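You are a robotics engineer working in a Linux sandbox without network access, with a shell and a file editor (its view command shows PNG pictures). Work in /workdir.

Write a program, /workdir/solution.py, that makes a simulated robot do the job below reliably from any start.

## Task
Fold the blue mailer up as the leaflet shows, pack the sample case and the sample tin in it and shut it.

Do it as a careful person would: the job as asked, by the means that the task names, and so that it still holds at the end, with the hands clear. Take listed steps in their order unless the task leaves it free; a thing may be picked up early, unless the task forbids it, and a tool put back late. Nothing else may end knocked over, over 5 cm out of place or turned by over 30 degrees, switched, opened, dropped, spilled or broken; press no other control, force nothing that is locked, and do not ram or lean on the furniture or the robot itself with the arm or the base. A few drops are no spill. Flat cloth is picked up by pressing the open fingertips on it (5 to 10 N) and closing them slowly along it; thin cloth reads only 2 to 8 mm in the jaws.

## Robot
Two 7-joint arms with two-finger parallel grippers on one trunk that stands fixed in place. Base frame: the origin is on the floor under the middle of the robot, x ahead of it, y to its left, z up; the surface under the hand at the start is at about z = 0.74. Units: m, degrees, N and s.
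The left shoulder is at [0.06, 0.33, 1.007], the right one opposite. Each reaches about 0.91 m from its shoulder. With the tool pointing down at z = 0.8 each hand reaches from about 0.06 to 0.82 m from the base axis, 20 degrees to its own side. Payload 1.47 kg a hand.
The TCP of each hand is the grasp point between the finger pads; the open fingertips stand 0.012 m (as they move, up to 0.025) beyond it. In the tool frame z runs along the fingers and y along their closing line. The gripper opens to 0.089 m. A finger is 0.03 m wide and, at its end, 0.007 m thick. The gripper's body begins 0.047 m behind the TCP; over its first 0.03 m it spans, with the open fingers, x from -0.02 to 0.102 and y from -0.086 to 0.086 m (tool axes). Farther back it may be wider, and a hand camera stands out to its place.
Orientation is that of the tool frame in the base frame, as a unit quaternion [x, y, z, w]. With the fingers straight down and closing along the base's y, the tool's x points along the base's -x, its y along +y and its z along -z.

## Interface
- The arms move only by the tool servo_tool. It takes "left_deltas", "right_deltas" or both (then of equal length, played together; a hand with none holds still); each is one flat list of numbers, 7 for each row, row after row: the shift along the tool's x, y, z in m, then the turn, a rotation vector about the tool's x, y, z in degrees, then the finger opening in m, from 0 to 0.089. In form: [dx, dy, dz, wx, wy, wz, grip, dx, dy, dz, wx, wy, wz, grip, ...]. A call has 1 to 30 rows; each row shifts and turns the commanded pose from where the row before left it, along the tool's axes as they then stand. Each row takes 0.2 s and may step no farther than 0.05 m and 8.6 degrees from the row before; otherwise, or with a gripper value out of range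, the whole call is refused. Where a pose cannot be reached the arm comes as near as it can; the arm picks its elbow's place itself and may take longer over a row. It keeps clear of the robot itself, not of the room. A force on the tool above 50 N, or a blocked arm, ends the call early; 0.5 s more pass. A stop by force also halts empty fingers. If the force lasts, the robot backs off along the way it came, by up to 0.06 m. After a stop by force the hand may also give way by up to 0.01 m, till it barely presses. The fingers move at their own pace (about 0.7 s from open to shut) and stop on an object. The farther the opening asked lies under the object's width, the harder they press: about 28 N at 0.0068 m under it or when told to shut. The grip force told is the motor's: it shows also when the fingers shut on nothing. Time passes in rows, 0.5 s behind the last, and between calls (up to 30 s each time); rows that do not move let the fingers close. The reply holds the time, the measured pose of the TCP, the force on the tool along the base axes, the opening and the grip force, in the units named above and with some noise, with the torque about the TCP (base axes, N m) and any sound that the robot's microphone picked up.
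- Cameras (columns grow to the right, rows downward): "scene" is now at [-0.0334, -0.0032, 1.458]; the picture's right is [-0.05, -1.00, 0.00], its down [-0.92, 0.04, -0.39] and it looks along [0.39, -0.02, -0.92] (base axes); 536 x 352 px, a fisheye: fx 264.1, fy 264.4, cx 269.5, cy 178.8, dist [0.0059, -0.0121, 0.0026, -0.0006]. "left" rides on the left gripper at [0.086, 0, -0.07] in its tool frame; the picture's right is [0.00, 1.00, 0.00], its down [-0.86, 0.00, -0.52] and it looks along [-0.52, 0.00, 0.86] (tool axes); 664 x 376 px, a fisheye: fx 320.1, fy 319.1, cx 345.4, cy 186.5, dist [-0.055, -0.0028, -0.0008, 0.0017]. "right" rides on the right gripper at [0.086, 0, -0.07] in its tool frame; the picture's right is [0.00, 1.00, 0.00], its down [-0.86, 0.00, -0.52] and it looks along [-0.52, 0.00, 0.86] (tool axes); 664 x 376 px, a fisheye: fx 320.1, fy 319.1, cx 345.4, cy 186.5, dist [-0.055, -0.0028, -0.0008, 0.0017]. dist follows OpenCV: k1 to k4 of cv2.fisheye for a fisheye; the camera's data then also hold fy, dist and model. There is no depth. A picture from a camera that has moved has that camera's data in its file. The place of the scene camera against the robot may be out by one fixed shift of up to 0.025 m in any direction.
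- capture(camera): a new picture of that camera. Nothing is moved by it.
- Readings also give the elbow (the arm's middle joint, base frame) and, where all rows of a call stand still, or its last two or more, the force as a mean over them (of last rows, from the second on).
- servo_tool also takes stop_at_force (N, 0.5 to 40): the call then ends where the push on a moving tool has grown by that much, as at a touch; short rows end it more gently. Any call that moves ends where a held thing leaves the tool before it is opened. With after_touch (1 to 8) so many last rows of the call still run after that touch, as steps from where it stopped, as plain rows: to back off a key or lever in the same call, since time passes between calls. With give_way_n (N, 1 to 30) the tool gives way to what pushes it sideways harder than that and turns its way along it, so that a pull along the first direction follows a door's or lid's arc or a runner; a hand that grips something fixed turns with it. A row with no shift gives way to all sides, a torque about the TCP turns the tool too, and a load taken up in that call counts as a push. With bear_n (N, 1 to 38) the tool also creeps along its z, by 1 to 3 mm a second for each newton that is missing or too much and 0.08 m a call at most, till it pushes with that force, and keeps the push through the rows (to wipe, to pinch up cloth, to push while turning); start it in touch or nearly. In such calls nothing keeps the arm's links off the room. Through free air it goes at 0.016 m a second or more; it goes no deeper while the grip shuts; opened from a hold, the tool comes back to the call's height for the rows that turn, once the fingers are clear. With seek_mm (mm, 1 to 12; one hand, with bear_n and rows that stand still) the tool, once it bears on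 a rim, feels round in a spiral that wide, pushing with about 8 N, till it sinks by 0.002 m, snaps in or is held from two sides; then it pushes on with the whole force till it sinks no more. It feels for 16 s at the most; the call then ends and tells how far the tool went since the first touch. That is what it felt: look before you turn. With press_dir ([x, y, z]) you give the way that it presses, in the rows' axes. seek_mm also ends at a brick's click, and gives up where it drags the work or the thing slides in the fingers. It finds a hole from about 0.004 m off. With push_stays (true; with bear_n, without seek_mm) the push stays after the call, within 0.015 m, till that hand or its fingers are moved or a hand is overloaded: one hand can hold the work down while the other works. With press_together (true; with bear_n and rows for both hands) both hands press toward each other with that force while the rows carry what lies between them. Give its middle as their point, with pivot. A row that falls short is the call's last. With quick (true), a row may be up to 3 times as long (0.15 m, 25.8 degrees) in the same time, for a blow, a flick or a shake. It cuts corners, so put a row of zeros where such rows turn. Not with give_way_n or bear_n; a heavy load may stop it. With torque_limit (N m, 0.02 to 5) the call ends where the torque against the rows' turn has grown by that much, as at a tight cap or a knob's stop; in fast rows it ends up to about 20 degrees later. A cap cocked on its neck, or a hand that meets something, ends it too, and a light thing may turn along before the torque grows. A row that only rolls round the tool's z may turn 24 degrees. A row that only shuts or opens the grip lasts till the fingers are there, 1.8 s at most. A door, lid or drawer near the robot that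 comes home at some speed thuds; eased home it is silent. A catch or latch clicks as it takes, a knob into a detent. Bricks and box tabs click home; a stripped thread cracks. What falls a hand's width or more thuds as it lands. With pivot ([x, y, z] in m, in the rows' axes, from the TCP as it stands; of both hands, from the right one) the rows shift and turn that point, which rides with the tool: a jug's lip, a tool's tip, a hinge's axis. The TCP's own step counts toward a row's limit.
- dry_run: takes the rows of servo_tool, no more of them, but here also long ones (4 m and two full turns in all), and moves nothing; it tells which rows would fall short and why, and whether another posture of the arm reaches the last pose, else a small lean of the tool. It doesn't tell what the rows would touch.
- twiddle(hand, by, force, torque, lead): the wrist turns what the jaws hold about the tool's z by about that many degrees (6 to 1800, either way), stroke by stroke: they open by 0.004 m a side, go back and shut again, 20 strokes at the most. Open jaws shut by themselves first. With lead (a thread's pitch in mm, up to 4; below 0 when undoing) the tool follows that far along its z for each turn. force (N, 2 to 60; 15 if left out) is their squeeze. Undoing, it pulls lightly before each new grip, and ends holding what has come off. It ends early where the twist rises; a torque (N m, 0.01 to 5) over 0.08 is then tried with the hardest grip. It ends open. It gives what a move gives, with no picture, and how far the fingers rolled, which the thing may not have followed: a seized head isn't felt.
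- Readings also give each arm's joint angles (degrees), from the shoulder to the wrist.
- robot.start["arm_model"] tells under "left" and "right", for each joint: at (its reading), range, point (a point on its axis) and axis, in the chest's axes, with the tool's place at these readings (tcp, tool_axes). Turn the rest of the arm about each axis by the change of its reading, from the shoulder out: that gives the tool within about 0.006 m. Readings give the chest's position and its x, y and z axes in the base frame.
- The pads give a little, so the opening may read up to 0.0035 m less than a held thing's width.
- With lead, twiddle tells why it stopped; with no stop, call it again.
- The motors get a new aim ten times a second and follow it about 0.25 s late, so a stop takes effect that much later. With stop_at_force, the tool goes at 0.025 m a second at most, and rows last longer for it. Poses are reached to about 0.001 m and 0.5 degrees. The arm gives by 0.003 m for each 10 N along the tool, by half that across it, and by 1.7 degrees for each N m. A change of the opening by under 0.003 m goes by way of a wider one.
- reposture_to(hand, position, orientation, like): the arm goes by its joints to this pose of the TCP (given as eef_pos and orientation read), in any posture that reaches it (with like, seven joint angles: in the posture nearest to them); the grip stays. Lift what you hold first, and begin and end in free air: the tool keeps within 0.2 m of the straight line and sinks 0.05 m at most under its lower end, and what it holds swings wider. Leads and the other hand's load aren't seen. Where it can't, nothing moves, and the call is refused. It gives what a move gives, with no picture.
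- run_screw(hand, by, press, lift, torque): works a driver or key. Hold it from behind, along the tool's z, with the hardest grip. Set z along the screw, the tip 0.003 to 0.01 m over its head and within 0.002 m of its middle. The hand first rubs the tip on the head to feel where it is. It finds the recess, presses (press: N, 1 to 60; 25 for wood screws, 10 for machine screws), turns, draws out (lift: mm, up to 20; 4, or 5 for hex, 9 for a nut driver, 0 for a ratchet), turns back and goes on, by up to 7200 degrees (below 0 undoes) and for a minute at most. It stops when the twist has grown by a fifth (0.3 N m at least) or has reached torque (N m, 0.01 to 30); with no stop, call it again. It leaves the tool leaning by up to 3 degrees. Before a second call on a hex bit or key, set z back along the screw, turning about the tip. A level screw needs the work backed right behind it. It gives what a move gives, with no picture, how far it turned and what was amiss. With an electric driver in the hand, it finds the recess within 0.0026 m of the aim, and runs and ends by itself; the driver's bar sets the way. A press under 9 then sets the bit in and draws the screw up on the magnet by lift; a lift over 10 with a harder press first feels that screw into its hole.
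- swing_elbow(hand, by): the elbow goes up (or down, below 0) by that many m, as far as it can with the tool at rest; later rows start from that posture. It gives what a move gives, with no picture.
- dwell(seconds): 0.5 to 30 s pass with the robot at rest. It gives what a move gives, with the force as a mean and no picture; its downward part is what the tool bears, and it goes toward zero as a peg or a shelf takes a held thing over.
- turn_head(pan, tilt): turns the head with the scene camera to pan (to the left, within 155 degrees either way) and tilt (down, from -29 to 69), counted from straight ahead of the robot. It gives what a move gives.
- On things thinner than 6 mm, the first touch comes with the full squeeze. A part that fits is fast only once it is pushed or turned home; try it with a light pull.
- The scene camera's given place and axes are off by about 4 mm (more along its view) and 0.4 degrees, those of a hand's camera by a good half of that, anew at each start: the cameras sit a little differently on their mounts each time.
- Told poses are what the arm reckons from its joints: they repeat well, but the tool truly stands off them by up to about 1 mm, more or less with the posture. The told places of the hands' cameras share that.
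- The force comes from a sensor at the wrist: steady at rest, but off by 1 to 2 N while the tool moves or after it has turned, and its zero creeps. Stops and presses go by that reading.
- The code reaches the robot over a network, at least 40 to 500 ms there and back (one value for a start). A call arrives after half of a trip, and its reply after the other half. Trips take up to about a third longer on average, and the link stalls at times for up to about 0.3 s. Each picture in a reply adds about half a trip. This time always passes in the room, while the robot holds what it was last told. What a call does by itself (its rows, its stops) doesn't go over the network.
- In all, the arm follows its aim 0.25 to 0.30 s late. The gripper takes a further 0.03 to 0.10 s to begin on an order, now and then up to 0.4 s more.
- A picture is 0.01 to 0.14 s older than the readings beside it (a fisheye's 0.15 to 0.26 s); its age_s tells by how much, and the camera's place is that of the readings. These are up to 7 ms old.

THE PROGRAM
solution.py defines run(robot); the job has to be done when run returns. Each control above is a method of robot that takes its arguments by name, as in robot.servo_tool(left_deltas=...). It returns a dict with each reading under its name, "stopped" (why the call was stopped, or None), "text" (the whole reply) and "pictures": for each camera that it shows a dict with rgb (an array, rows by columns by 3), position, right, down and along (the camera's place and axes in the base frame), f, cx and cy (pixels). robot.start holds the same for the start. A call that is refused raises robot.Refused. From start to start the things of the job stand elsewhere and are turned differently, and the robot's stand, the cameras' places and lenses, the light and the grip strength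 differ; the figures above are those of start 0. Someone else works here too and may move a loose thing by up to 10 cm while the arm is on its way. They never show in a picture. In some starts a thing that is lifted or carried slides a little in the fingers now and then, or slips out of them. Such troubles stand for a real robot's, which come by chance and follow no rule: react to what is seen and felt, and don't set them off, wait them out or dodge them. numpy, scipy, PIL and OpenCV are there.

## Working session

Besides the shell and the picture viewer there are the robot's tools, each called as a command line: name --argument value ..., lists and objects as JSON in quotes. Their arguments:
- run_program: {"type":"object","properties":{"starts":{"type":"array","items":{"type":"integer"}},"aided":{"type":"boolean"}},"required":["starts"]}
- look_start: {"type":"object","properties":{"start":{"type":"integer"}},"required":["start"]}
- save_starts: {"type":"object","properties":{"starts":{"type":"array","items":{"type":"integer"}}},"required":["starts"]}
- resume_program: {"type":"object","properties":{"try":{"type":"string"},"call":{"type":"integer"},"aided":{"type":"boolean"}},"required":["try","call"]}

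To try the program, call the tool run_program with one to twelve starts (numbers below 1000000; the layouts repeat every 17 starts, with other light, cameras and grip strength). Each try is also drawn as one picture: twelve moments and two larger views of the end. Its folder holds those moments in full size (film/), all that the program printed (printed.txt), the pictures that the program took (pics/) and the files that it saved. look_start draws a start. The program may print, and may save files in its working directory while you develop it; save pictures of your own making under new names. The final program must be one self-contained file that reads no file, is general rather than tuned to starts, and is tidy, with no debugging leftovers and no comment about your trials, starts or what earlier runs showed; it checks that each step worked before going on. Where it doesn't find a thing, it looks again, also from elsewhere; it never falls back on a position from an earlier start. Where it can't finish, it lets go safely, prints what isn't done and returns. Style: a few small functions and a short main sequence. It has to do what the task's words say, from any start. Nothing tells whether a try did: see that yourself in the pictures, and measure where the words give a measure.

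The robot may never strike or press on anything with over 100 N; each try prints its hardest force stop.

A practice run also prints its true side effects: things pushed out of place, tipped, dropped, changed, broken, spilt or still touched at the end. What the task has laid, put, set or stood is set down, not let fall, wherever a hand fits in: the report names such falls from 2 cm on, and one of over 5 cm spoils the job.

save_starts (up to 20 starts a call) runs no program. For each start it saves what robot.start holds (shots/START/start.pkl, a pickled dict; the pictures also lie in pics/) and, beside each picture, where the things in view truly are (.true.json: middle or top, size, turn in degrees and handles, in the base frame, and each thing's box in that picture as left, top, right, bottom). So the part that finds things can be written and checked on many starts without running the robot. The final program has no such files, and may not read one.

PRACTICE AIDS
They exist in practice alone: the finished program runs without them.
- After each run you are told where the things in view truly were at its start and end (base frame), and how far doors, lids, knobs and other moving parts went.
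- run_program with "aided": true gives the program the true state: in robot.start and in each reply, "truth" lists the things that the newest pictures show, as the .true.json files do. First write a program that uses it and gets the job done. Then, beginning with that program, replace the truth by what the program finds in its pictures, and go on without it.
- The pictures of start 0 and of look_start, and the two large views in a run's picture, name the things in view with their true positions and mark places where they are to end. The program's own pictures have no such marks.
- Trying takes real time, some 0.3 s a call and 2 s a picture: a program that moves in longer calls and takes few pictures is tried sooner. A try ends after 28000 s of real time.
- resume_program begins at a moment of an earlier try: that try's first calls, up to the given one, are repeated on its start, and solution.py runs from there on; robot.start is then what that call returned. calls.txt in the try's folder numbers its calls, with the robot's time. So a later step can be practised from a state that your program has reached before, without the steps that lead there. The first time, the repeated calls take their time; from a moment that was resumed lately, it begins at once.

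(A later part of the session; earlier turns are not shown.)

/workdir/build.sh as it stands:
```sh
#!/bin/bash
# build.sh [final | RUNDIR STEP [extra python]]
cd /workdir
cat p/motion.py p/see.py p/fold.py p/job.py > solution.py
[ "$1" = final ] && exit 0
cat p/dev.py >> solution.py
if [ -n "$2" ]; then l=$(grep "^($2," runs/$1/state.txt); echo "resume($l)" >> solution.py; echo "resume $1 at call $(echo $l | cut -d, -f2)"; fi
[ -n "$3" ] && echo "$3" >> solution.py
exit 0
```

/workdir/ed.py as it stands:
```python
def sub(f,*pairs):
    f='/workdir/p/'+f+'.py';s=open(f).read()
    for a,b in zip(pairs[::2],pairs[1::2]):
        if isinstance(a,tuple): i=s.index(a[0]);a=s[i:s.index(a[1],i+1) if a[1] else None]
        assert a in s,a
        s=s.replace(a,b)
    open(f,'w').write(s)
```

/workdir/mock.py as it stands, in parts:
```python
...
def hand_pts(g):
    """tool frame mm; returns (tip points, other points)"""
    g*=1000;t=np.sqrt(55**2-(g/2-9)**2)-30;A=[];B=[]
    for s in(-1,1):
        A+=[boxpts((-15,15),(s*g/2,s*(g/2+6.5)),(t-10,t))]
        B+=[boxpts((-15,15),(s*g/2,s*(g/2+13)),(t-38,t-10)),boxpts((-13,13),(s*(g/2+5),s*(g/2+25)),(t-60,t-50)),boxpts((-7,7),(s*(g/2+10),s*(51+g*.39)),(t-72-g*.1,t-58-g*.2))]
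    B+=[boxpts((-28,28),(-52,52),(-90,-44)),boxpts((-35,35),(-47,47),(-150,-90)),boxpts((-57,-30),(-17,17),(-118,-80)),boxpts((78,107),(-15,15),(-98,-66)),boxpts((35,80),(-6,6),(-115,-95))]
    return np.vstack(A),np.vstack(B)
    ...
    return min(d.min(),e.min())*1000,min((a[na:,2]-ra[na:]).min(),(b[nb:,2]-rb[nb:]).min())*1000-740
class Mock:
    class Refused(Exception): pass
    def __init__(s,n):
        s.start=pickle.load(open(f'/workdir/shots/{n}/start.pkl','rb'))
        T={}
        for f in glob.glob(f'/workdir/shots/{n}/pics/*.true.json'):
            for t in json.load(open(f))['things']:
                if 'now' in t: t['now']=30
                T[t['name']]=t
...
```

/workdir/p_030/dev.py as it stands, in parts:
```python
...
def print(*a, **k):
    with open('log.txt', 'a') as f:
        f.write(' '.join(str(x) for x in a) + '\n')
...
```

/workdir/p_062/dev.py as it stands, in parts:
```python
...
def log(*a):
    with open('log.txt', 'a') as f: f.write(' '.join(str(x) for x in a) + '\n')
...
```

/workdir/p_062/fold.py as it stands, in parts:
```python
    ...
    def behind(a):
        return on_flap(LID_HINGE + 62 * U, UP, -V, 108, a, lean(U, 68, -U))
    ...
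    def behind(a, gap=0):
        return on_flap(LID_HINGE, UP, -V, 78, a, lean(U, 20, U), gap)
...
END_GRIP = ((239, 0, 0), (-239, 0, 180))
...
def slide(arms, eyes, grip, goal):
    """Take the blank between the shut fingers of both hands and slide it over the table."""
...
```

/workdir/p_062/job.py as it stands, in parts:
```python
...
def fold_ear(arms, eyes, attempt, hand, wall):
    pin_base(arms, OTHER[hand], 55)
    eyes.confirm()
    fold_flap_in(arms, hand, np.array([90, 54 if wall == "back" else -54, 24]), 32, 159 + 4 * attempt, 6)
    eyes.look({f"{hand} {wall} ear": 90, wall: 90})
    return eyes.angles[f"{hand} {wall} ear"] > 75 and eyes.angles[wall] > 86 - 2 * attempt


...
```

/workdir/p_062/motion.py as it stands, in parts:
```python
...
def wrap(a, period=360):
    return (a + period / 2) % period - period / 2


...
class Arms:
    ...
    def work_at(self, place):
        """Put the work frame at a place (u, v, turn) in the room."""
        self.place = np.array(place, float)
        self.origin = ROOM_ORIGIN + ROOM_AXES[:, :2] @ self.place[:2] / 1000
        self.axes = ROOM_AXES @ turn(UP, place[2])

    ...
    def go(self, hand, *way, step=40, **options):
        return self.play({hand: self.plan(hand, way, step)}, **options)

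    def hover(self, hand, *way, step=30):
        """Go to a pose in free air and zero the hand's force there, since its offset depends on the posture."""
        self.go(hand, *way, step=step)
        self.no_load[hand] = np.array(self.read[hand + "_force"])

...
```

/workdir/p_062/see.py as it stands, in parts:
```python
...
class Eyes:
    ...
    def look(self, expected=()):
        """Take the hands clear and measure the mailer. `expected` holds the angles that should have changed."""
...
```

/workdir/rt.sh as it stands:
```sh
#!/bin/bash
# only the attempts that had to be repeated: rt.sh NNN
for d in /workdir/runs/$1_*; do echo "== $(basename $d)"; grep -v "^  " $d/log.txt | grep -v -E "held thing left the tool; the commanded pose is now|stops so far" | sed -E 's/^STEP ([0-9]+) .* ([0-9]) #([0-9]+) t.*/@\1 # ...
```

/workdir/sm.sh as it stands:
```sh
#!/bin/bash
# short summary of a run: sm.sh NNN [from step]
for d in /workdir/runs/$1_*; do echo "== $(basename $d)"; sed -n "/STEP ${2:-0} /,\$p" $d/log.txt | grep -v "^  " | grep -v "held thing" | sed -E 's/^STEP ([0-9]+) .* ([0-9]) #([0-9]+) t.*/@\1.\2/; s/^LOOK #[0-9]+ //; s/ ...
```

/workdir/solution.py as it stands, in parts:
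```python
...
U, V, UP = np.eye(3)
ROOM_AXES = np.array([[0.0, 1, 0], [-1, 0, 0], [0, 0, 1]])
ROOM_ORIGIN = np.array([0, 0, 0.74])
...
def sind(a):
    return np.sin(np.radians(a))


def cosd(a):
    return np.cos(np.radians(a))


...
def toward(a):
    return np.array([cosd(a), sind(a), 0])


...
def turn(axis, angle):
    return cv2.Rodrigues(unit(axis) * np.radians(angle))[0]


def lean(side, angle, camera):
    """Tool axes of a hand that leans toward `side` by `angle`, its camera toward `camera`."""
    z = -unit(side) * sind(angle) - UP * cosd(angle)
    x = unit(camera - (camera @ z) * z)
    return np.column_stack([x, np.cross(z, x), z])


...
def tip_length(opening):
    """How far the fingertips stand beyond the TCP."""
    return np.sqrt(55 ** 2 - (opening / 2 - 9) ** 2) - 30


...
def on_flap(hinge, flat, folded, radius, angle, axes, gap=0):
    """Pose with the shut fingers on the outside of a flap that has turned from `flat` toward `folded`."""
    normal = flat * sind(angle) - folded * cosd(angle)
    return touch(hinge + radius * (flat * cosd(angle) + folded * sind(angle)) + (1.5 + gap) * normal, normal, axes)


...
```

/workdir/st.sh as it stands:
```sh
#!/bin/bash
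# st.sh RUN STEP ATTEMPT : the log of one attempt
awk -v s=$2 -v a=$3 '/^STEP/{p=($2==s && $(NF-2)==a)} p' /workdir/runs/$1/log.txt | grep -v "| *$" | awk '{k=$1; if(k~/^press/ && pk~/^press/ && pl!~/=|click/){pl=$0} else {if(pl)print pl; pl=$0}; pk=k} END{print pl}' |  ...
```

run_program --starts '[1000,1003]' --aided true

```text
start 1000: the program ran to its end; ended at 1241 s after 580 calls; force stops 0; side effects: none; picture: runs/063_start1000/film.png
truly, at the start (base frame, m): blue mailer middle [0.675, -0.05, 0.741], turned 122.0 degrees; sample case middle [0.591, -0.43, 0.749], turned 55.0 degrees; blue mailer inside top [0.671, -0.052, 0.743], turned 122.0 degrees; sample tin middle [0.581, 0.282, 0.749], turned -95.0 degrees; blue mailer left lid wing middle [0.587, -0.229, 0.741], turned to 0.0 degrees (shut 90.0, open 0.0); blue mailer tuck flap middle [0.463, -0.182, 0.741], turned to -0.0 degrees (shut 90.0, open 0.0); blue mailer lid middle [0.531, -0.14, 0.741], turned to -0.0 degrees (shut 90.0, open 0.0); blue mailer left back ear middle [0.664, -0.191, 0.741], turned to 0.0 degrees (shut 90.0, open 0.0); blue mailer right inner wall middle [0.571, 0.115, 0.741], turned to 0.0 degrees (shut 90.0, open 0.0); blue mailer back wall middle [0.602, -0.095, 0.741], turned to -0.0 degrees (shut 90.0, open 0.0); blue mailer right wall top middle [0.59, 0.086, 0.741], turned to 0.0 degrees (shut 90.0, open 0.0); blue mailer right lid wing middle [0.475, -0.051, 0.741], turned to 0.0 degrees (shut 90.0, open 0.0); blue mailer right back ear middle [0.543, 0.002, 0.741], turned to 0.0 degrees (shut 90.0, open 0.0); blue mailer right outer wall middle [0.608, 0.056, 0.741], turned to -0.0 degrees (shut 90.0, open 0.0); blue mailer left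 outer wall middle [0.741, -0.155, 0.741], turned to -0.0 degrees (shut 90.0, open 0.0); blue mailer left wall top middle [0.76, -0.185, 0.741], turned to 0.0 degrees (shut 90.0, open 0.0)
truly, at the end (base frame, m): blue mailer left wall top middle [0.515, 0.079, 0.804], turned to 93.3 degrees (shut 90.0, open 0.0); blue mailer right wall top middle [0.522, -0.101, 0.804], turned to 92.4 degrees (shut 90.0, open 0.0); blue mailer left outer wall middle [0.515, 0.083, 0.773], turned to 89.6 degrees (shut 90.0, open 0.0); blue mailer right outer wall middle [0.522, -0.104, 0.773], turned to 89.6 degrees (shut 90.0, open 0.0); blue mailer left lid wing middle [0.516, 0.071, 0.779], turned to 91.5 degrees (shut 90.0, open 0.0); blue mailer left inner wall middle [0.515, 0.076, 0.773], turned to 86.0 degrees (shut 90.0, open 0.0); blue mailer right inner wall middle [0.522, -0.097, 0.773], turned to 87.0 degrees (shut 90.0, open 0.0); blue mailer right lid wing middle [0.523, -0.089, 0.779], turned to 98.0 degrees (shut 90.0, open 0.0); blue mailer lid middle [0.519, -0.011, 0.802], turned to 91.3 degrees (shut 90.0, open 0.0); blue mailer back wall middle [0.572, -0.009, 0.773], turned to 91.2 degrees (shut 90.0, open 0.0); blue mailer front wall middle [0.464, -0.013, 0.773], turned to 89.1 degrees (shut 90.0, open 0.0)
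truly, parts that move: blue mailer left lid wing turns from 90 (shut) to 0 (open) degrees: 0 at the start, 0 to 167.5 on the way, 91.5 at the end; blue mailer tuck flap turns from 90 (shut) to 0 (open) degrees: -0 at the start, -0 to 114.1 on the way, 88.3 at the end; blue mailer lid turns from 90 (shut) to 0 (open) degrees: -0 at the start, -62.9 to 91.3 on the way, 91.3 at the end; blue mailer left back ear turns from 90 (shut) to 0 (open) degrees: 0 at the start, -63.7 to 156.8 on the way, 89.9 at the end; blue mailer right inner wall turns from 90 (shut) to 0 (open) degrees: 0 at the start, 0 to 109.8 on the way, 87 at the end; blue mailer back wall turns from 90 (shut) to 0 (open) degrees: -0 at the start, -0 to 156.6 on the way, 91.2 at the end; blue mailer right wall top turns from 90 (shut) to 0 (open) degrees: 0 at the start, 0 to 98.2 on the way, 92.4 at the end; blue mailer right lid wing turns from 90 (shut) to 0 (open) degrees: 0 at the start, 0 to 167 on the way, 98 at the end
The mailer is folded, packed and shut.

start 1003: the program ran to its end; ended at 1195 s after 546 calls; force stops 0; side effects: none; picture: runs/063_start1003/film.png
truly, at the start (base frame, m): blue mailer middle [0.565, -0.143, 0.741], turned -103.0 degrees; sample case middle [0.688, -0.37, 0.749], turned -36.0 degrees; blue mailer inside top [0.569, -0.144, 0.743], turned -103.0 degrees; sample tin middle [0.654, 0.193, 0.749], turned 126.0 degrees
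truly, at the end (base frame, m): blue mailer right wall top middle [0.523, -0.098, 0.804], turned to 93.0 degrees (shut 90.0, open 0.0); blue mailer left wall top middle [0.512, 0.082, 0.804], turned to 92.6 degrees (shut 90.0, open 0.0); blue mailer right outer wall middle [0.524, -0.102, 0.773], turned to 89.6 degrees (shut 90.0, open 0.0); blue mailer left outer wall middle [0.512, 0.085, 0.773], turned to 89.6 degrees (shut 90.0, open 0.0); blue mailer right inner wall middle [0.523, -0.094, 0.773], turned to 86.3 degrees (shut 90.0, open 0.0); blue mailer right lid wing middle [0.524, -0.086, 0.779], turned to 100.8 degrees (shut 90.0, open 0.0); blue mailer left lid wing middle [0.514, 0.072, 0.779], turned to 94.9 degrees (shut 90.0, open 0.0); blue mailer left inner wall middle [0.512, 0.078, 0.773], turned to 86.8 degrees (shut 90.0, open 0.0); blue mailer lid middle [0.518, -0.008, 0.802], turned to 91.3 degrees (shut 90.0, open 0.0); blue mailer back wall middle [0.571, -0.005, 0.773], turned to 91.2 degrees (shut 90.0, open 0.0); blue mailer front wall middle [0.463, -0.012, 0.773], turned to 89.1 degrees (shut 90.0, open 0.0); blue mailer tuck flap middle [0.466, -0.011, 0.772], turned to 88.3 degrees (shut 90.0, open 0.0)
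truly, parts that move: blue mailer right inner wall turns from 90 (shut) to 0 (open) degrees: 0 at the start, 0 to 109.3 on the way, 86.3 at the end; blue mailer right wall top turns from 90 (shut) to 0 (open) degrees: 0 at the start, 0 to 98 on the way, 93 at the end; blue mailer right outer wall turns from 90 (shut) to 0 (open) degrees: -0 at the start, -0.1 to 90.4 on the way, 89.6 at the end; blue mailer right front ear turns from 90 (shut) to 0 (open) degrees: -0 at the start, -51 to 155.7 on the way, 89.5 at the end; blue mailer right back ear turns from 90 (shut) to 0 (open) degrees: 0 at the start, -68.4 to 155.7 on the way, 89.5 at the end; blue mailer front wall turns from 90 (shut) to 0 (open) degrees: 0 at the start, 0 to 152.8 on the way, 89.1 at the end; blue mailer right lid wing turns from 90 (shut) to 0 (open) degrees: 0 at the start, 0 to 171.5 on the way, 100.8 at the end; blue mailer back wall turns from 90 (shut) to 0 (open) degrees: -0 at the start, -0 to 158 on the way, 91.2 at the end
The mailer is folded, packed and shut.
```

```bash
cd /workdir && ./rt.sh 063 200; ./st.sh 063_start1000 4 0;  ./st.sh 063_start1000 5 0; ./st.sh 063_start1000 5 1; grep "^!" runs/063_start1003/log.txt | grep -v "held thing"
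```

```text
== 063_start1000
== 063_start1003
STEP 4 lift the lid's wings 0 #110
lift_wings #111 L 112,180,12 F0,0,-0 g60 R 112,179,11 F0,-0,0 g60 | -1,1,-0 
lift_wings #112 L 105,181,3 F6,-1,4 g62 R 105,180,3 F6,-2,4 g62 | -1,0,-0 
lift_wings #113 L 92,181,39 F6,-1,3 g62 R 92,181,38 F6,-1,3 g62 | -1,0,-0 lw=41 rw=41 
lift_wings #114 L 115,180,78 F0,0,-0 g60 R 115,180,77 F0,-0,0 g60 | -1,-1,-0 lw=16 rw=16 
LOOK #119 1,503,-0 bad0.000 1s lw=16 rw=16 ERR 1.2,-0.3,0.1 
STEP 5 fold up the back wall 0 #119
hover #120 L 1,-29,102 F0,0,-1 g50 | -1,0,-0 
hover #121 L 1,-29,25 F0,0,-0 g50 | -1,0,-0 
pin_base #122 L 0,-29,10 F0,-0,0 g50 | -1,0,-0 
press #127 L 1,-29,8 F3,-3,23 g52 | -1,0,-0 
raise_back_wall #130 L 1,-29,8 F2,-2,23 g51 R 111,180,36 F0,0,0 g89 | -1,0,-0 
raise_back_wall #131 L 1,-29,8 F2,-2,23 g51 R 57,179,36 F3,-0,0 g89 | -1,0,-0 rw=41 
raise_back_wall #132 L 1,-28,8 F2,-2,22 g51 R 87,-13,127 F3,2,-1 g63 | -1,1,0 back=102 lid=6 rw=34 
raise_back_wall #133 L 1,-28,8 F2,-2,22 g51 R 87,-13,127 F3,2,-1 g63 | -1,1,-0 
raise_back_wall #134 L 1,-28,8 F2,-2,22 g51 R 144,76,146 F0,-0,-0 g73 | -1,1,0 back=52 lid=1 rw=20 
hover #135 L 1,-28,8 F2,-2,22 g51 R 74,97,30 F0,0,-0 g0 | -1,1,-0 back=58 
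crease_back_wall #136 L 1,-28,8 F2,-3,22 g51 R 34,26,33 F6,6,17 g0 | -1,0,-0 back=141 lid=-40 lbe=-10 rbe=-10 
insist #137 L 1,-28,8 F2,-3,22 g51 R 31,25,25 F6,2,26 g0 | -1,0,-0 back=148 lid=-51 lbe=-29 rbe=-29 
crease_back_wall #138 L 1,-28,8 F2,-2,22 g51 R 30,22,18 F5,1,15 g0 | -1,1,-0 back=157 lid=-63 lbe=-64 rbe=-64 
crease_back_wall #139 L 1,-28,8 F3,-3,23 g51 R 189,97,30 F-1,-1,0 g0 | -1,1,0 back=89 lid=-33 lbe=-35 rbe=-27 
! 140 stand_back stopped in row 3 (left hand): the held thing left the tool; the commanded pose is now the 
LOOK #147 1,502,-0 bad0.000 2s back=87 lid=-31 lbe=-35 rbe=-29 ERR 1.6,-1.1,0.1 
```

```bash
cd /workdir && sed -n '129,141p;158,166p' runs/062_start1000/calls.txt | tr '\n' ';'; echo; sed -n '129,141p' runs/063_start1000/calls.txt | tr '\n' ';'; cat > peek.py <<'EOF'
def run(robot):
    s = robot.start
    print(s.get('stopped'))
    print('\n'.join(l[:200] for l in s['text'].split('\n') if not l.startswith(('chest', 'head')) and not any(k in l for k in ('moment', 'elbow:', 'grip_force', 'orientation'))))
    print([(t['name'][12:], t.get('now')) for t in s.get('truth', []) if t.get('now') and abs(t['now']) > 2], [(t['centre'], t['yaw']) for t in s.get('truth', []) if t['name'] == 'blue mailer'])
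EOF
cp peek.py solution.py
```

```text
129 250.7 s capture;130 254.8 s servo_tool;131 257.8 s servo_tool;132 262.8 s servo_tool;133 266.5 s dwell;134 269.2 s servo_tool;135 272.3 s servo_tool;136 273.5 s dwell;137 276.8 s servo_tool;138 278.0 s dwell;139 285.3 s servo_tool;140 287.1 s servo_tool;141 288.3 s dwell;158 323.8 s dwell;159 326.8 s servo_tool;160 329.2 s servo_tool;161 330.4 s dwell;162 331.6 s servo_tool;163 332.9 s dwell;164 340.6 s servo_tool;165 346.6 s servo_tool;166 348.9 s reposture_to;
129 248.9 s capture;130 253.1 s servo_tool;131 256.0 s servo_tool;132 261.6 s servo_tool;133 265.3 s dwell;134 268.6 s servo_tool;135 271.6 s servo_tool;136 276.2 s servo_tool;137 277.8 s servo_tool;138 288.5 s dwell;139 292.3 s servo_tool;140 293.6 s servo_tool;141 294.8 s dwell;
```

resume_program --try "062_start1000" --call 135 --aided true

```text
start 1000: the program ran to its end; ended at 272 s after 0 calls; force stops 1, the hardest at 50 N; side effects: sample mailer is still touched; picture: runs/064_start1000/film.png
truly, at the start (base frame, m): blue mailer middle [0.675, -0.05, 0.741], turned 122.0 degrees; sample case middle [0.591, -0.43, 0.749], turned 55.0 degrees; blue mailer inside top [0.671, -0.052, 0.743], turned 122.0 degrees; sample tin middle [0.581, 0.282, 0.749], turned -95.0 degrees; blue mailer left lid wing middle [0.587, -0.229, 0.741], turned to 0.0 degrees (shut 90.0, open 0.0); blue mailer tuck flap middle [0.463, -0.182, 0.741], turned to -0.0 degrees (shut 90.0, open 0.0); blue mailer lid middle [0.531, -0.14, 0.741], turned to -0.0 degrees (shut 90.0, open 0.0); blue mailer left back ear middle [0.664, -0.191, 0.741], turned to 0.0 degrees (shut 90.0, open 0.0); blue mailer right inner wall middle [0.571, 0.115, 0.741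], turned to 0.0 degrees (shut 90.0, open 0.0); blue mailer back wall middle [0.602, -0.095, 0.741], turned to -0.0 degrees (shut 90.0, open 0.0); blue mailer right wall top middle [0.59, 0.086, 0.741], turned to 0.0 degrees (shut 90.0, open 0.0); blue mailer right lid wing middle [0.475, -0.051, 0.741], turned to 0.0 degrees (shut 90.0, open 0.0); blue mailer right back ear middle [0.543, 0.002, 0.741], turned to 0.0 degrees (shut 90.0, open 0.0); blue mailer right outer wall middle [0.608, 0.056, 0.741], turned to -0.0 degrees (shut 90.0, open 0.0); blue mailer left outer wall middle [0.741, -0.155, 0.741], turned to -0.0 degrees (shut 90.0, open 0.0); blue mailer left wall top middle [0.76, -0.185, 0.741], turned to 0.0 degrees (shut 90.0, open 0.0)
truly, at the end (base frame, m): blue mailer middle [0.496, 0.019, 0.741], turned -78.0 degrees; sample case middle [0.593, -0.478, 0.749], turned 54.0 degrees; blue mailer inside top [0.5, 0.02, 0.743], turned -78.0 degrees; sample tin middle [0.581, 0.479, 0.749], turned -95.0 degrees; blue mailer front wall middle [0.413, 0.001, 0.742], turned to 1.2 degrees (shut 90.0, open 0.0); blue mailer right back ear middle [0.59, -0.077, 0.766], turned to 3.0 degrees (shut 90.0, open 0.0); blue mailer right inner wall middle [0.538, -0.17, 0.742], turned to -0.0 degrees (shut 90.0, open 0.0); blue mailer right wall top middle [0.531, -0.137, 0.742], turned to 0.0 degrees (shut 90.0, open 0.0); blue mailer right lid wing middle [0.634, -0.057, 0.838], turned to 19.7 degrees (shut 90.0, open 0.0); blue mailer back wall middle [0.568, 0.035, 0.767], turned to 52.8 degrees (shut 90.0, open 0.0); blue mailer right outer wall middle [0.523, -0.103, 0.741], turned to 0.0 degrees (shut 90.0, open 0.0); blue mailer right front ear middle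 [0.439, -0.11, 0.742], turned to 0.2 degrees (shut 90.0, open 0.0); blue mailer left front ear middle [0.39, 0.112, 0.742], turned to 0.6 degrees (shut 90.0, open 0.0); blue mailer left outer wall middle [0.469, 0.141, 0.742], turned to 0.1 degrees (shut 90.0, open 0.0); blue mailer left back ear middle [0.542, 0.146, 0.765], turned to 0.0 degrees (shut 90.0, open 0.0); blue mailer lid middle [0.617, 0.046, 0.833], turned to -0.0 degrees (shut 90.0, open 0.0)
truly, parts that move: blue mailer left lid wing turns from 90 (shut) to 0 (open) degrees: 0 at the start, 0 to 39.9 on the way, 15.3 at the end; blue mailer tuck flap turns from 90 (shut) to 0 (open) degrees: -0 at the start, -0 to 0.1 on the way, 0.1 at the end; blue mailer lid turns from 90 (shut) to 0 (open) degrees: -0 at the start, -0 to 6.2 on the way, -0 at the end; blue mailer left back ear turns from 90 (shut) to 0 (open) degrees: 0 at the start, 0 to 0 on the way, 0 at the end; blue mailer right inner wall turns from 90 (shut) to 0 (open) degrees: 0 at the start, 0 to 0 on the way, -0 at the end; blue mailer back wall turns from 90 (shut) to 0 (open) degrees: -0 at the start, -0 to 104.2 on the way, 52.8 at the end; blue mailer right wall top turns from 90 (shut) to 0 (open) degrees: 0 at the start, 0 to 0 on the way, 0 at the end; blue mailer right lid wing turns from 90 (shut) to 0 (open) degrees: 0 at the start, 0 to 43.1 on the way, 19.7 at the end
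stopped in row 11 (left hand): the force on the tool passed its limit at 50 N (the readings are from after the stop); the commanded pose is now the measured one
clock: 272.3
left_eef_pos: [0.4703, -0.0019, 0.77]
left_force: [-1.7, 0.7, 4.2]
left_opening: 0.0493
left_joint angles: [39.3, 23.8, 0.5, 125.8, -37.4, 19.9, -106.2]
right_eef_pos: [0.6151, -0.1366, 0.7876]
right_force: [0.2, 2.9, 0.7]
right_opening: 0.0
right_joint angles: [-0.6, 56.5, 1.4, 74.4, 51.2, 85.6, -32.8]
right joints allow a turn about the tool's z of: [210.0, -190.0]
stops so far: 1, the hardest at 50 N
stopped in row 11 (left hand): the force on the tool passed its limit at 50 N (the readings are from after the stop); the commanded pose is now the measured one
[('right back ear', 3.0), ('right lid wing', 19.7), ('back wall', 52.9)] [([0.496, 0.019, 0.741], -78.0)]
```

```bash
cd /workdir; ./build.sh final; cat > t15.py <<'EOF'
import numpy as np, kin, sys
from solution import *
src=open('mock.py').read(); exec(src[:src.index('class Mock')].replace('st=8','st=3'))
from scipy.optimize import least_squares
A,B=hand_pts(0); H=np.vstack([A,B]); H[:,2]-=tip_length(0)
def stick(a,gap=0,cam=V,side=25):
    return on_flap([76,54,1.5],V,UP,46,a,lean(toward(side),60,cam),gap)
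def margins(tip,axes,back,wing=18):
    W=tip+H@axes.T; out={}
    n=np.array([0,sind(back),-cosd(back)]); t=np.array([0,cosd(back),sind(back)])
    d=(W-[0,54,1.5])@n-1.5; r=(W-[0,54,1.5])@t; u=W[:,0]
    out['ear']=d[(r<62)&(u<142)].min()
    m=(r>62)&(r<160)&(u<136)
    out['wing end']=(d[m]+53*sind(wing)).min(); out['wing']=(d[m]+np.maximum(0,u[m]-82)*sind(wing)/cosd(wing)).min()
    out['table']=W[:,2].min()
    return {k:round(v) for k,v in out.items()}
def reach(tip,axes,place):
    R=ROOM_AXES@turn(UP,place[2]); p=ROOM_ORIGIN+ROOM_AXES[:,:2]@place[:2]/1000+R@(tip-axes[:,2]*tip_length(0))/1000; T=R@axes
    lo,hi=np.array(kin.AM['right']['range']).T; q0=np.array([-0.6,56.5,1.4,74.4,51.2,85.6,-32.8])
    def f(q):
        P,S=kin.fk('right',q,True)[:2]; return np.r_[P-p,.3*Rot.from_matrix(T@S.T).as_rotvec(),1e-6*(q-q0)]
    s=least_squares(f,q0,bounds=(lo,hi)); return '%.0f/%.0f'%(np.linalg.norm(s.fun[:6])*1000,s.x[3])
for dv,roll,side in((0,0,25),(20,0,25),(10,15,25),(12,20,20),(16,20,15),(18,22,10)):
    tip,axes,_=stick(64,8,V*cosd(roll)-UP*sind(roll),side); tip=tip+dv*V
    print(dv,roll,side,tip.round(),margins(tip,axes,52),'short/elbow',[reach(tip+k*U,axes,np.array(p,float)) for p in((0,503,0),(-19,496,12),(0,560,0),(0,560,3)) for k in(0,115)])
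EOF
python3 t15.py; grep -h "^  hover.* R 7[0-9],9" runs/056*/log.txt runs/047*/log.txt | sed 's/.* R //' | tr '\n' ';'; echo; grep -h "^  raise_back.* R 14" runs/056*/log.txt | sed 's/.*| //' | tr '\n' ';'
```

```text
0 0 25 [76. 98. 31.] {'ear': -4, 'wing end': -21, 'wing': -28, 'table': 16} short/elbow ['0/75', '0/72', '0/45', '4/23', '0/46', '0/40', '0/23', '8/23']
20 0 25 [ 76. 118.  31.] {'ear': 15, 'wing end': -5, 'wing': -12, 'table': 16} short/elbow ['0/66', '0/64', '4/23', '18/23', '3/23', '7/23', '15/23', '23/23']
10 15 25 [ 76. 107.  32.] {'ear': 5, 'wing end': -7, 'wing': -16, 'table': 15} short/elbow ['0/71', '0/69', '0/37', '10/23', '0/38', '0/27', '6/23', '14/23']
12 20 20 [ 76. 109.  32.] {'ear': 6, 'wing end': -9, 'wing': -15, 'table': 15} short/elbow ['0/78', '0/76', '0/52', '0/33', '0/53', '0/48', '0/40', '1/23']
16 20 15 [ 76. 113.  32.] {'ear': 11, 'wing end': -11, 'wing': -15, 'table': 15} short/elbow ['0/83', '0/81', '0/61', '0/48', '0/61', '0/58', '0/52', '0/44']
18 22 10 [ 76. 116.  31.] {'ear': 12, 'wing end': -13, 'wing': -15, 'table': 15} short/elbow ['0/89', '0/86', '0/69', '0/59', '0/69', '0/66', '0/62', '0/56']
76,99,30 F-0,-0,1 g0 | 1,-1,-0 back=57 ;74,98,31 F-0,0,-0 g0 | 1,1,1 back=58 ;75,99,31 F0,-3,-3 g0 | -1,3,-0 back=58 ;75,98,29 F1,-0,-1 g0 | 1,1,0 back=58 ;74,98,31 F0,-0,0 g0 | -0,1,0 back=57 ;76,99,30 F-1,-0,0 g0 | -2,1,-0 back=56 ;74,98,32 F0,1,-0 g0 | -0,1,-0 back=58 ;74,98,31 F0,-0,0 g0 | -2,-0,1 back=57 rw=22 ;75,97,31 F0,-0,-0 g0 | 0,-0,0 back=58 ;76,98,30 F0,1,-0 g0 | -0,-1,0 back=57 ;74,99,31 F0,0,0 g0 | 1,1,0 back=58 ;75,98,30 F-0,-1,-1 g0 | -1,-1,0 back=57 ;
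2,-1,-0 back=53 lid=1 rw=19 ;1,1,1 back=53 lid=1 rw=20 ;-1,3,-0 back=52 lid=1 rw=20 ;1,1,0 back=53 lid=1 rw=19 ;-0,1,0 back=53 lid=1 rw=20 ;-2,0,-0 back=51 lid=1 rw=18 ;-0,1,-0 back=52 lid=1 rw=20 ;0,1,0 back=51 lid=1 rw=20 ;0,-0,0 back=53 lid=1 rw=19 ;-0,-1,0 back=52 lid=1 rw=20 ;1,1,0 back=53 lid=1 rw=19 ;-1,-1,0 back=52 lid=1 rw=19 ;
```

```bash
cd /workdir && sed -i 's/^for dv,roll,side in(.*/for dv,roll,side in((26,25,15),(28,30,12),(30,35,10),(34,35,5),(30,40,8),(36,40,0)):/' t15.py && python3 t15.py
```

```text
26 25 15 [ 76. 123.  32.] {'ear': 19, 'wing end': -1, 'wing': -5, 'table': 15} short/elbow ['0/80', '0/78', '0/56', '0/40', '0/57', '0/52', '0/46', '0/34']
28 30 12 [ 76. 125.  32.] {'ear': 20, 'wing end': 2, 'wing': -1, 'table': 15} short/elbow ['0/83', '0/81', '0/61', '0/48', '0/61', '0/58', '0/52', '0/44']
30 35 10 [ 76. 128.  31.] {'ear': 23, 'wing end': 6, 'wing': 3, 'table': 12} short/elbow ['0/85', '0/82', '0/63', '0/51', '0/64', '0/60', '0/55', '0/48']Traceback (most recent call last):
  File "/workdir/t15.py", line 25, in <module>
    print(dv,roll,side,tip.round(),margins(tip,axes,52),'short/elbow',[reach(tip+k*U,axes,np.array(p,float)) for p in((0,503,0),(-19,496,12),(0,560,0),(0,560,3)) for k in(0,115)])
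                                   ~~~~~~~^^^^^^^^^^^^^
  File "/workdir/t15.py", line 12, in margins
    out['ear']=d[(r<62)&(u<142)].min()
               ~~~~~~~~~~~~~~~~~~~~~^^
    return umr_minimum(a, axis, None, out, keepdims, initial, where)
ValueError: zero-size array to reduction operation minimum which has no identity
```

```bash
cd /workdir && cat > e_.py <<'EOF'
from ed import sub
sub('fold',
"""    tip, axes, _ = stick(64, 8)
    arms.hover("right", (tip + 115 * U, axes, 0), tip)
    arms.go("right", *[stick(a) for a in np.linspace(70, over, 19)])
""",
"""    def behind(u):
        return np.array([u, 130, 33]), lean(toward(12), 60, turn(U, -30) @ V), 0
    arms.hover("right", behind(190), behind(76))
    arms.go("right", stick(80), step=10)
    arms.go("right", *[stick(a) for a in np.linspace(85, over, 16)])
""",
"""range(140, 74, -8)], tip + 115 * U)""", """range(140, 74, -8)], behind(100), behind(190))""")
sub('job',
"def fold_back_wall(arms, eyes, attempt):\n",
'''def keep_square(arms, eyes, v):
    """Slide the half-folded blank by its ends till it lies square at `v`. Returns whether it does."""
    def there():
        return np.all(abs(np.r_[arms.place[:2] - [0, v], wrap(arms.place[2])]) < [35, 12, 4])
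    if not there():
        slide(arms, eyes, END_GRIP, np.array([0, v, 0]))
        arms.work_at((0, v, 0))
        eyes.look()
    return there()


def fold_back_wall(arms, eyes, attempt):
    keep_square(arms, eyes, eyes.table_edge + OVERHANGING)
''',
"def fold_front_wall(arms, eyes, attempt):\n", "def fold_front_wall(arms, eyes, attempt):\n    if not keep_square(arms, eyes, eyes.table_edge + OVERHANGING):\n        return False\n",
("    goal = np.array([0, max(min(530", "def fold_ear("), "    return keep_square(arms, eyes, max(min(530, eyes.leaflet - 230), eyes.table_edge + OVERHANGING))\n\n\n",
"goal = np.array([0, eyes.table_edge + 85, 0])", "goal = np.array([0, eyes.table_edge + OVERHANGING, 0])",
"# Where each sample goes", "# How far behind the table's edge the middle of the base lies when the front wall juts out.\nOVERHANGING = 85\n# Where each sample goes")
EOF
python3 e_.py; sed -n 48,92p p/job.py; for d in runs/063_* runs/056_start4[0-4]; do echo $(basename $d) $(awk '/^STEP/{s=$2} /^LOOK/ && s>=4{printf "%s:%s ", s, $3}' $d/log.txt); done
```

```text
    lift_wings(arms)
    eyes.look({"left wing": 15, "right wing": 15})
    return eyes.angles["right wing"] > 9


def keep_square(arms, eyes, v):
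    """Slide the half-folded blank by its ends till it lies square at `v`. Returns whether it does."""
    def there():
        return np.all(abs(np.r_[arms.place[:2] - [0, v], wrap(arms.place[2])]) < [35, 12, 4])
    if not there():
        slide(arms, eyes, END_GRIP, np.array([0, v, 0]))
        arms.work_at((0, v, 0))
        eyes.look()
    return there()


def fold_back_wall(arms, eyes, attempt):
    keep_square(arms, eyes, eyes.table_edge + OVERHANGING)
    pin_base(arms, "left", 0, -28, 18, 50)
    eyes.confirm()
    if eyes.angles["back"] < 65:
        raise_back_wall(arms)
    crease_back_wall(arms, 157 + 2 * attempt)
    eyes.look({"back": 90, "lid": -35, "left back ear": -33, "right back ear": -33})
    return eyes.angles["back"] > 85


def fold_front_wall(arms, eyes, attempt):
    if not keep_square(arms, eyes, eyes.table_edge + OVERHANGING):
        return False
    pin_base(arms, "left", 45, 27, 8, 50)
    eyes.confirm()
    crease_front_wall(arms, 153 + 3 * attempt)
    eyes.look({"front": 92, "left front ear": -33, "right front ear": -33})
    return eyes.angles["front"] > 85


def slide_from_edge(arms, eyes, attempt):
    return keep_square(arms, eyes, max(min(530, eyes.leaflet - 230), eyes.table_edge + OVERHANGING))


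def fold_ear(arms, eyes, attempt, hand, wall):
    pin_base(arms, OTHER[hand], 55)
    eyes.confirm()
    fold_flap_in(arms, hand, np.array([90, 54 if wall == "back" else -54, 24]), 32, 159 + 4 * attempt, 6)
063_start1000 4:1,503,-0 5:1,502,-0 6:1,503,0 7:2,529,0 8:2,529,1 9:3,528,-0 10:3,528,-1 11:3,525,1 12:4,524,1 13:3,523,1 14:4,524,1 15:5,523,0 16:6,522,0 17:5,522,0 18:5,521,1 19:9,521,1 20:9,521,1 21:10,519,1 22:12,518,2 23:12,518,2
063_start1003 4:2,503,-0 5:1,502,-1 6:1,502,0 7:2,529,0 8:1,530,1 9:1,529,1 10:1,529,1 11:1,526,2 12:1,525,2 13:1,525,2 14:0,524,3 15:1,521,2 16:2,521,2 17:1,520,2 18:2,520,2 19:5,519,2 20:6,519,2 21:7,518,3 22:9,515,4 23:9,516,4
056_start40 4:-0,404,-1 5:-0,402,-1 6:0,404,0 7:-1,529,-0 8:-1,529,0 9:-1,527,-1 10:-0,527,-1 11:1,525,-0 12:1,525,-0 13:1,525,-0 14:-0,524,-0 15:1,522,-2 16:2,520,-2 17:2,519,-3 18:2,517,-3 19:6,516,-3 20:5,517,-3 21:7,514,-2 22:8,513,-1 23:7,513,-1
056_start41 4:0,454,-1 5:1,454,-1 6:1,454,0 7:2,528,-0 8:2,529,0 9:2,528,-0 10:3,529,-1 11:3,527,-1 12:3,528,-1 13:2,526,-1 14:2,526,-1 15:3,524,-1 16:3,524,-1 17:3,524,-1 18:3,524,-0 19:6,524,0 20:6,524,-0 21:7,522,-0 22:10,519,0 23:9,520,0
056_start43 4:2,355,1 5:-0,354,1 6:-0,356,2 7:-0,369,1 7:1,491,0 8:0,491,1 9:0,490,0 10:1,491,-1 11:1,490,-0 12:2,489,-0 13:1,489,-1 14:1,488,-0 15:2,486,-1 16:4,486,-2 17:2,485,-3 18:2,484,-2 19:2,484,-2 19:8,483,-2 20:8,484,-2 21:9,481,-2 22:11,481,-1 23:11,481,-2
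056_start44 4:1,401,-0 5:1,400,0 6:1,401,1 7:0,528,-0 8:-0,528,0 9:-0,526,-0 10:-0,525,-1 11:-1,523,1 12:1,523,1 13:-1,523,0 14:-0,523,0 15:1,522,-0 16:2,521,-1 17:1,521,-0 18:1,520,-0 19:5,520,-0 20:5,519,-0 21:6,516,0 22:8,517,0 23:8,517,0
```

```bash
cd /workdir && ./build.sh; for n in 5 9 14; do timeout 200 python3 mock.py $n 2>&1 | grep -E "back_wall|keep_sq|mock ok|Could" | cut -c1-150 | head -5; done; ./build.sh 063_start1000 5 '
_w, _s = STEPS[0]
def _first(arms, eyes, attempt):
    if attempt == 0: raise Blocked("test")
    return _s(arms, eyes, attempt)
STEPS[0] = _w, _first
STOP=10'
```

```text
mock ok 5 250 calls 814 s
mock ok 9 274 calls 910 s
mock ok 14 274 calls 902 s
resume 063_start1000 at call  119
```

resume_program --try "062_start1000" --call 135 --aided true

```text
start 1000: the program ran to its end; ended at 593 s after 132 calls; force stops 1, the hardest at 50 N; side effects: none; picture: runs/065_start1000/film.png
truly, at the start (base frame, m): blue mailer middle [0.675, -0.05, 0.741], turned 122.0 degrees; sample case middle [0.591, -0.43, 0.749], turned 55.0 degrees; blue mailer inside top [0.671, -0.052, 0.743], turned 122.0 degrees; sample tin middle [0.581, 0.282, 0.749], turned -95.0 degrees; blue mailer left lid wing middle [0.587, -0.229, 0.741], turned to 0.0 degrees (shut 90.0, open 0.0); blue mailer tuck flap middle [0.463, -0.182, 0.741], turned to -0.0 degrees (shut 90.0, open 0.0); blue mailer lid middle [0.531, -0.14, 0.741], turned to -0.0 degrees (shut 90.0, open 0.0); blue mailer left back ear middle [0.664, -0.191, 0.741], turned to 0.0 degrees (shut 90.0, open 0.0); blue mailer right inner wall middle [0.571, 0.115, 0.741], turned to 0.0 degrees (shut 90.0, open 0.0); blue mailer back wall middle [0.602, -0.095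, 0.741], turned to -0.0 degrees (shut 90.0, open 0.0); blue mailer right wall top middle [0.59, 0.086, 0.741], turned to 0.0 degrees (shut 90.0, open 0.0); blue mailer right lid wing middle [0.475, -0.051, 0.741], turned to 0.0 degrees (shut 90.0, open 0.0); blue mailer right back ear middle [0.543, 0.002, 0.741], turned to 0.0 degrees (shut 90.0, open 0.0); blue mailer right outer wall middle [0.608, 0.056, 0.741], turned to -0.0 degrees (shut 90.0, open 0.0); blue mailer left outer wall middle [0.741, -0.155, 0.741], turned to -0.0 degrees (shut 90.0, open 0.0); blue mailer left wall top middle [0.76, -0.185, 0.741], turned to 0.0 degrees (shut 90.0, open 0.0)
truly, at the end (base frame, m): blue mailer middle [0.529, 0.0, 0.741], turned -90.0 degrees; sample case middle [0.593, -0.478, 0.749], turned 54.0 degrees; blue mailer inside top [0.533, 0.0, 0.743], turned -90.0 degrees; sample tin middle [0.581, 0.479, 0.749], turned -95.0 degrees; blue mailer left lid wing middle [0.609, 0.105, 0.851], turned to 15.2 degrees (shut 90.0, open 0.0); blue mailer right lid wing middle [0.606, -0.102, 0.854], turned to 27.8 degrees (shut 90.0, open 0.0); blue mailer left inner wall middle [0.528, 0.194, 0.742], turned to -0.0 degrees (shut 90.0, open 0.0); blue mailer right inner wall middle [0.53, -0.194, 0.742], turned to -0.0 degrees (shut 90.0, open 0.0); blue mailer left wall top middle [0.528, 0.16, 0.742], turned to -0.0 degrees (shut 90.0, open 0.0); blue mailer right wall top middle [0.53, -0.16, 0.742], turned to 0.2 degrees (shut 90.0, open 0.0); blue mailer left back ear middle [0.596, 0.11, 0.771], turned to -32.8 degrees (shut 90.0, open 0.0); blue mailer left front ear middle [0.461, 0.109, 0.771], turned to -33.3 degrees (shut 90.0, open 0.0); blue mailer right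 back ear middle [0.56, -0.089, 0.772], turned to 91.4 degrees (shut 90.0, open 0.0); blue mailer left outer wall middle [0.528, 0.125, 0.742], turned to 0.0 degrees (shut 90.0, open 0.0); blue mailer right front ear middle [0.499, -0.09, 0.772], turned to 91.0 degrees (shut 90.0, open 0.0); blue mailer right outer wall middle [0.53, -0.125, 0.742], turned to 0.0 degrees (shut 90.0, open 0.0)
truly, parts that move: blue mailer left lid wing turns from 90 (shut) to 0 (open) degrees: 0 at the start, 0 to 15.3 on the way, 15.2 at the end; blue mailer tuck flap turns from 90 (shut) to 0 (open) degrees: -0 at the start, -0 to 0.1 on the way, 0 at the end; blue mailer lid turns from 90 (shut) to 0 (open) degrees: -0 at the start, -62.3 to 4.7 on the way, -32 at the end; blue mailer left back ear turns from 90 (shut) to 0 (open) degrees: 0 at the start, -61.7 to 0 on the way, -32.8 at the end; blue mailer right inner wall turns from 90 (shut) to 0 (open) degrees: 0 at the start, 0 to 0 on the way, -0 at the end; blue mailer back wall turns from 90 (shut) to 0 (open) degrees: -0 at the start, -0 to 156 on the way, 88.7 at the end; blue mailer right wall top turns from 90 (shut) to 0 (open) degrees: 0 at the start, 0 to 0.3 on the way, 0.2 at the end; blue mailer right lid wing turns from 90 (shut) to 0 (open) degrees: 0 at the start, 0 to 59.3 on the way, 27.8 at the end
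Could not 10: dev stop. Not done: 10; 11; 12; 13; 14; 15; 16; 17; 18; 19; 20; 21; 22; 23.
```

```bash
cd /workdir && head -8 runs/065_start1000/log.txt | cut -c1-150; ./st.sh 065_start1000 5 1; ./sm.sh 065 5
```

```text
  stand_back:606 #120 t280 |  lfe=1 lo=0 li=-0 rw=20 
  stand_back:606 #121 t281 |  
LOOK #125 -17,496,12 bad0.040 2s back=55 tuck=-55 lw=10 ERR 1.6,-0.2,0.0 back+55 tuck-55 lw-5 rw-4
STEP 5 fold up the back wall 1 #125 t283
  slide:863 #126 t290 L 255,-0,8 F-0,0,0 g0 R 259,-1,9 F-0,-0,-0 g0 | -2,0,-0 rbe=3 
  slide:865 #129 t295 L 238,1,0 F8,-0,11 g0 R 241,-1,0 F3,-2,5 g0 | 1,1,0 
  slide:866 #130 t301 L 214,53,0 F8,-6,12 g0 R 254,-46,0 F4,1,4 g0 | 19,9,-12 
  slide:867 #131 t302 L 220,56,5 F-0,0,-0 g0 R 262,-50,7 F0,-0,-0 g0 | 19,9,-12 
STEP 5 fold up the back wall 1 #125
slide #126 L 255,-0,8 F-0,0,0 g0 R 259,-1,9 F-0,-0,-0 g0 | -2,0,-0 rbe=3 
slide #129 L 238,1,0 F8,-0,11 g0 R 241,-1,0 F3,-2,5 g0 | 1,1,0 
slide #130 L 214,53,0 F8,-6,12 g0 R 254,-46,0 F4,1,4 g0 | 19,9,-12 
slide #131 L 220,56,5 F-0,0,-0 g0 R 262,-50,7 F0,-0,-0 g0 | 19,9,-12 
LOOK #136 3,504,1 bad0.000 2s back=49 tuck=-5 ERR 1.5,-0.5,0.1 back+50 tuck-5 li+4
hover #137 L 0,-28,101 F-0,1,0 g50 | -1,1,-0 back=50 front=1 
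hover #138 L -1,-28,24 F-0,-0,0 g50 | -1,1,-0 
pin_base #139 L -1,-28,8 F0,0,-0 g50 | -1,1,-0 
press #145 L -0,-28,8 F1,0,22 g52 | -1,1,-0 
raise_back_wall #148 L -0,-28,8 F1,0,22 g52 R 116,181,36 F-1,-1,1 g89 | -1,1,-0 back=26 lid=-3 
raise_back_wall #149 L -0,-28,8 F2,-0,22 g52 R 66,185,38 F3,4,3 g89 | -1,1,-0 back=11 lid=4 rw=59 
raise_back_wall #150 L -0,-28,8 F2,-0,22 g52 R 88,-11,126 F2,1,1 g63 | -1,1,-0 back=100 rw=38 
raise_back_wall #151 L -0,-28,8 F2,-0,22 g52 R 88,-11,126 F2,1,1 g63 | -1,1,-0 
raise_back_wall #152 L -0,-28,8 F1,0,22 g52 R 147,77,146 F0,0,-0 g72 | -1,1,-0 back=49 rw=28 
hover #153 L -0,-28,8 F1,0,22 g52 R 81,131,32 F1,-0,-0 g0 | -1,1,-0 lid=1 
crease_back_wall #154 L -0,-28,8 F2,-0,22 g52 R 80,80,43 F-1,2,1 g0 | -1,1,-0 back=78 
crease_back_wall #155 L -0,-28,8 F2,-0,22 g52 R 38,29,31 F7,6,18 g0 | -1,1,-0 back=140 lid=-38 lbe=-8 rbe=-8 
insist #156 L 0,-28,8 F1,0,22 g52 R 35,29,24 F5,3,26 g0 | -1,1,-0 back=146 lid=-48 lbe=-24 rbe=-24 
crease_back_wall #157 L -0,-28,8 F2,-0,21 g52 R 35,25,17 F4,1,16 g0 | -1,1,-0 back=156 lid=-62 lbe=-62 rbe=-62 
crease_back_wall #158 L 0,-28,8 F2,-0,22 g52 R 194,130,33 F-1,0,0 g0 | -1,1,-0 back=88 lid=-32 lbe=-33 rbe=-30 
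! 159 stand_back stopped in row 3 (left hand): the held thing left the tool; the commanded pose is now the 
LOOK #167 2,503,1 bad0.000 2s back=86 lid=-30 tuck=0 lbe=-32 rbe=-32 rw=29 ERR 1.7,-1.2,0.2 li+4
== 065_start1000
@5.1 3,504,1 back=49 tuck=-5 2,503,1 back=86 lid=-30 tuck=0 lbe=-32 rbe=-32 rw=29;@6.0 4,505,2 front=92 lfe=-32 rfe=-33;@7.0 2,529,-0 ;@8.0 2,530,1 front=89 rfe=100;@9.0 2,529,1 back=87 rbe=99;@10.0 ;
```

```bash
cd /workdir && cat > e_.py <<'EOF'
from ed import sub
sub('job', 'eyes.angles["back"] < 65', 'eyes.angles["back"] < 42')
EOF
python3 e_.py; cat > t16.py <<'EOF'
"""per step and call site: how far the box moved and which hinges changed"""
import re,glob,sys,collections,numpy as np
R=collections.defaultdict(list)
for f in [g for n in sys.argv[1:] for g in glob.glob(f'runs/{n}_*/log.txt')]:
    A={};last=None;step=-1;cnt={}
    for l in open(f):
        if l.startswith('STEP'): step=int(l.split()[1]);last=None;order={}
        if l.startswith('LOOK'): last=None
        m=re.match(r'  (\w+):(\d+) #.*\| (.*)',l)
        if not m or step<4: continue
        ch={}
        for k,v in re.findall(r'(\w+)=(-?\d+)',m[3]):
            if abs(int(v)-A.get(k,0))>3: ch[k]=int(v)-A.get(k,0)
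            A[k]=int(v)
        p=re.match(r'(-?\d+),(-?\d+),(-?\d+)',m[3]);d=0
        if p:
            p=np.array(p.groups(),float)
            if last is not None: d=np.abs((p-last)*[1,1,1.6]).max()
            last=p
        o=order.setdefault(m[1],[])
        if m[2] not in o:o.append(m[2])
        F=[np.linalg.norm(np.array(x,float)) for x in re.findall(r'F(-?\d+),(-?\d+),(-?\d+)',l)]
        R[step,m[1],o.index(m[2])].append((d,ch,max(F,default=0)))
for (s,n,i),v in sorted(R.items()):
    d=[x[0] for x in v];free=n in('hover','stand_back','pin_base','pin_side','pick_up','put_in_box','set_down','set_jaws') or i==0 and n not in('press','insist','capture','take_stock','crease_back_wall','crease_front_wall')
    c=collections.defaultdict(list)
    for x in v:
        for k,a in x[1].items():c[k].append(a)
    if n=='slide' or max(d)>200: continue
    if free and c or max(d)>=5: print(s,n,i,'n%d move max %.0f mean %.1f'%(len(v),max(d),np.mean(d)),' '.join('%s:%dx%d..%d'%(k,len(a),min(a),max(a)) for k,a in c.items()) if free else '')
EOF
python3 t16.py 056 063
```

```text
5 hover 0 n42 move max 2 mean 0.1 back:14x4..6
8 hover 0 n28 move max 1 mean 0.1 back:7x-5..-4
11 fold_flap_in 1 n51 move max 8 mean 0.5 
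11 fold_flap_in 3 n16 move max 6 mean 1.9 
12 stand_back 0 n28 move max 0 mean 0.0 lo:14x-39..-36
13 stand_back 0 n28 move max 0 mean 0.0 ro:14x-38..-36
16 stand_back 0 n28 move max 0 mean 0.0 lid:1x-9..-9
17 stand_back 0 n28 move max 0 mean 0.0 lid:1x-9..-9
19 set_jaws 0 n29 move max 5 mean 1.3 
20 set_down 0 n14 move max 0 mean 0.0 lw:7x-10..-4
23 press_lid_home 0 n14 move max 0 mean 0.0 lid:5x4..8 tuck:4x-7..-4
```

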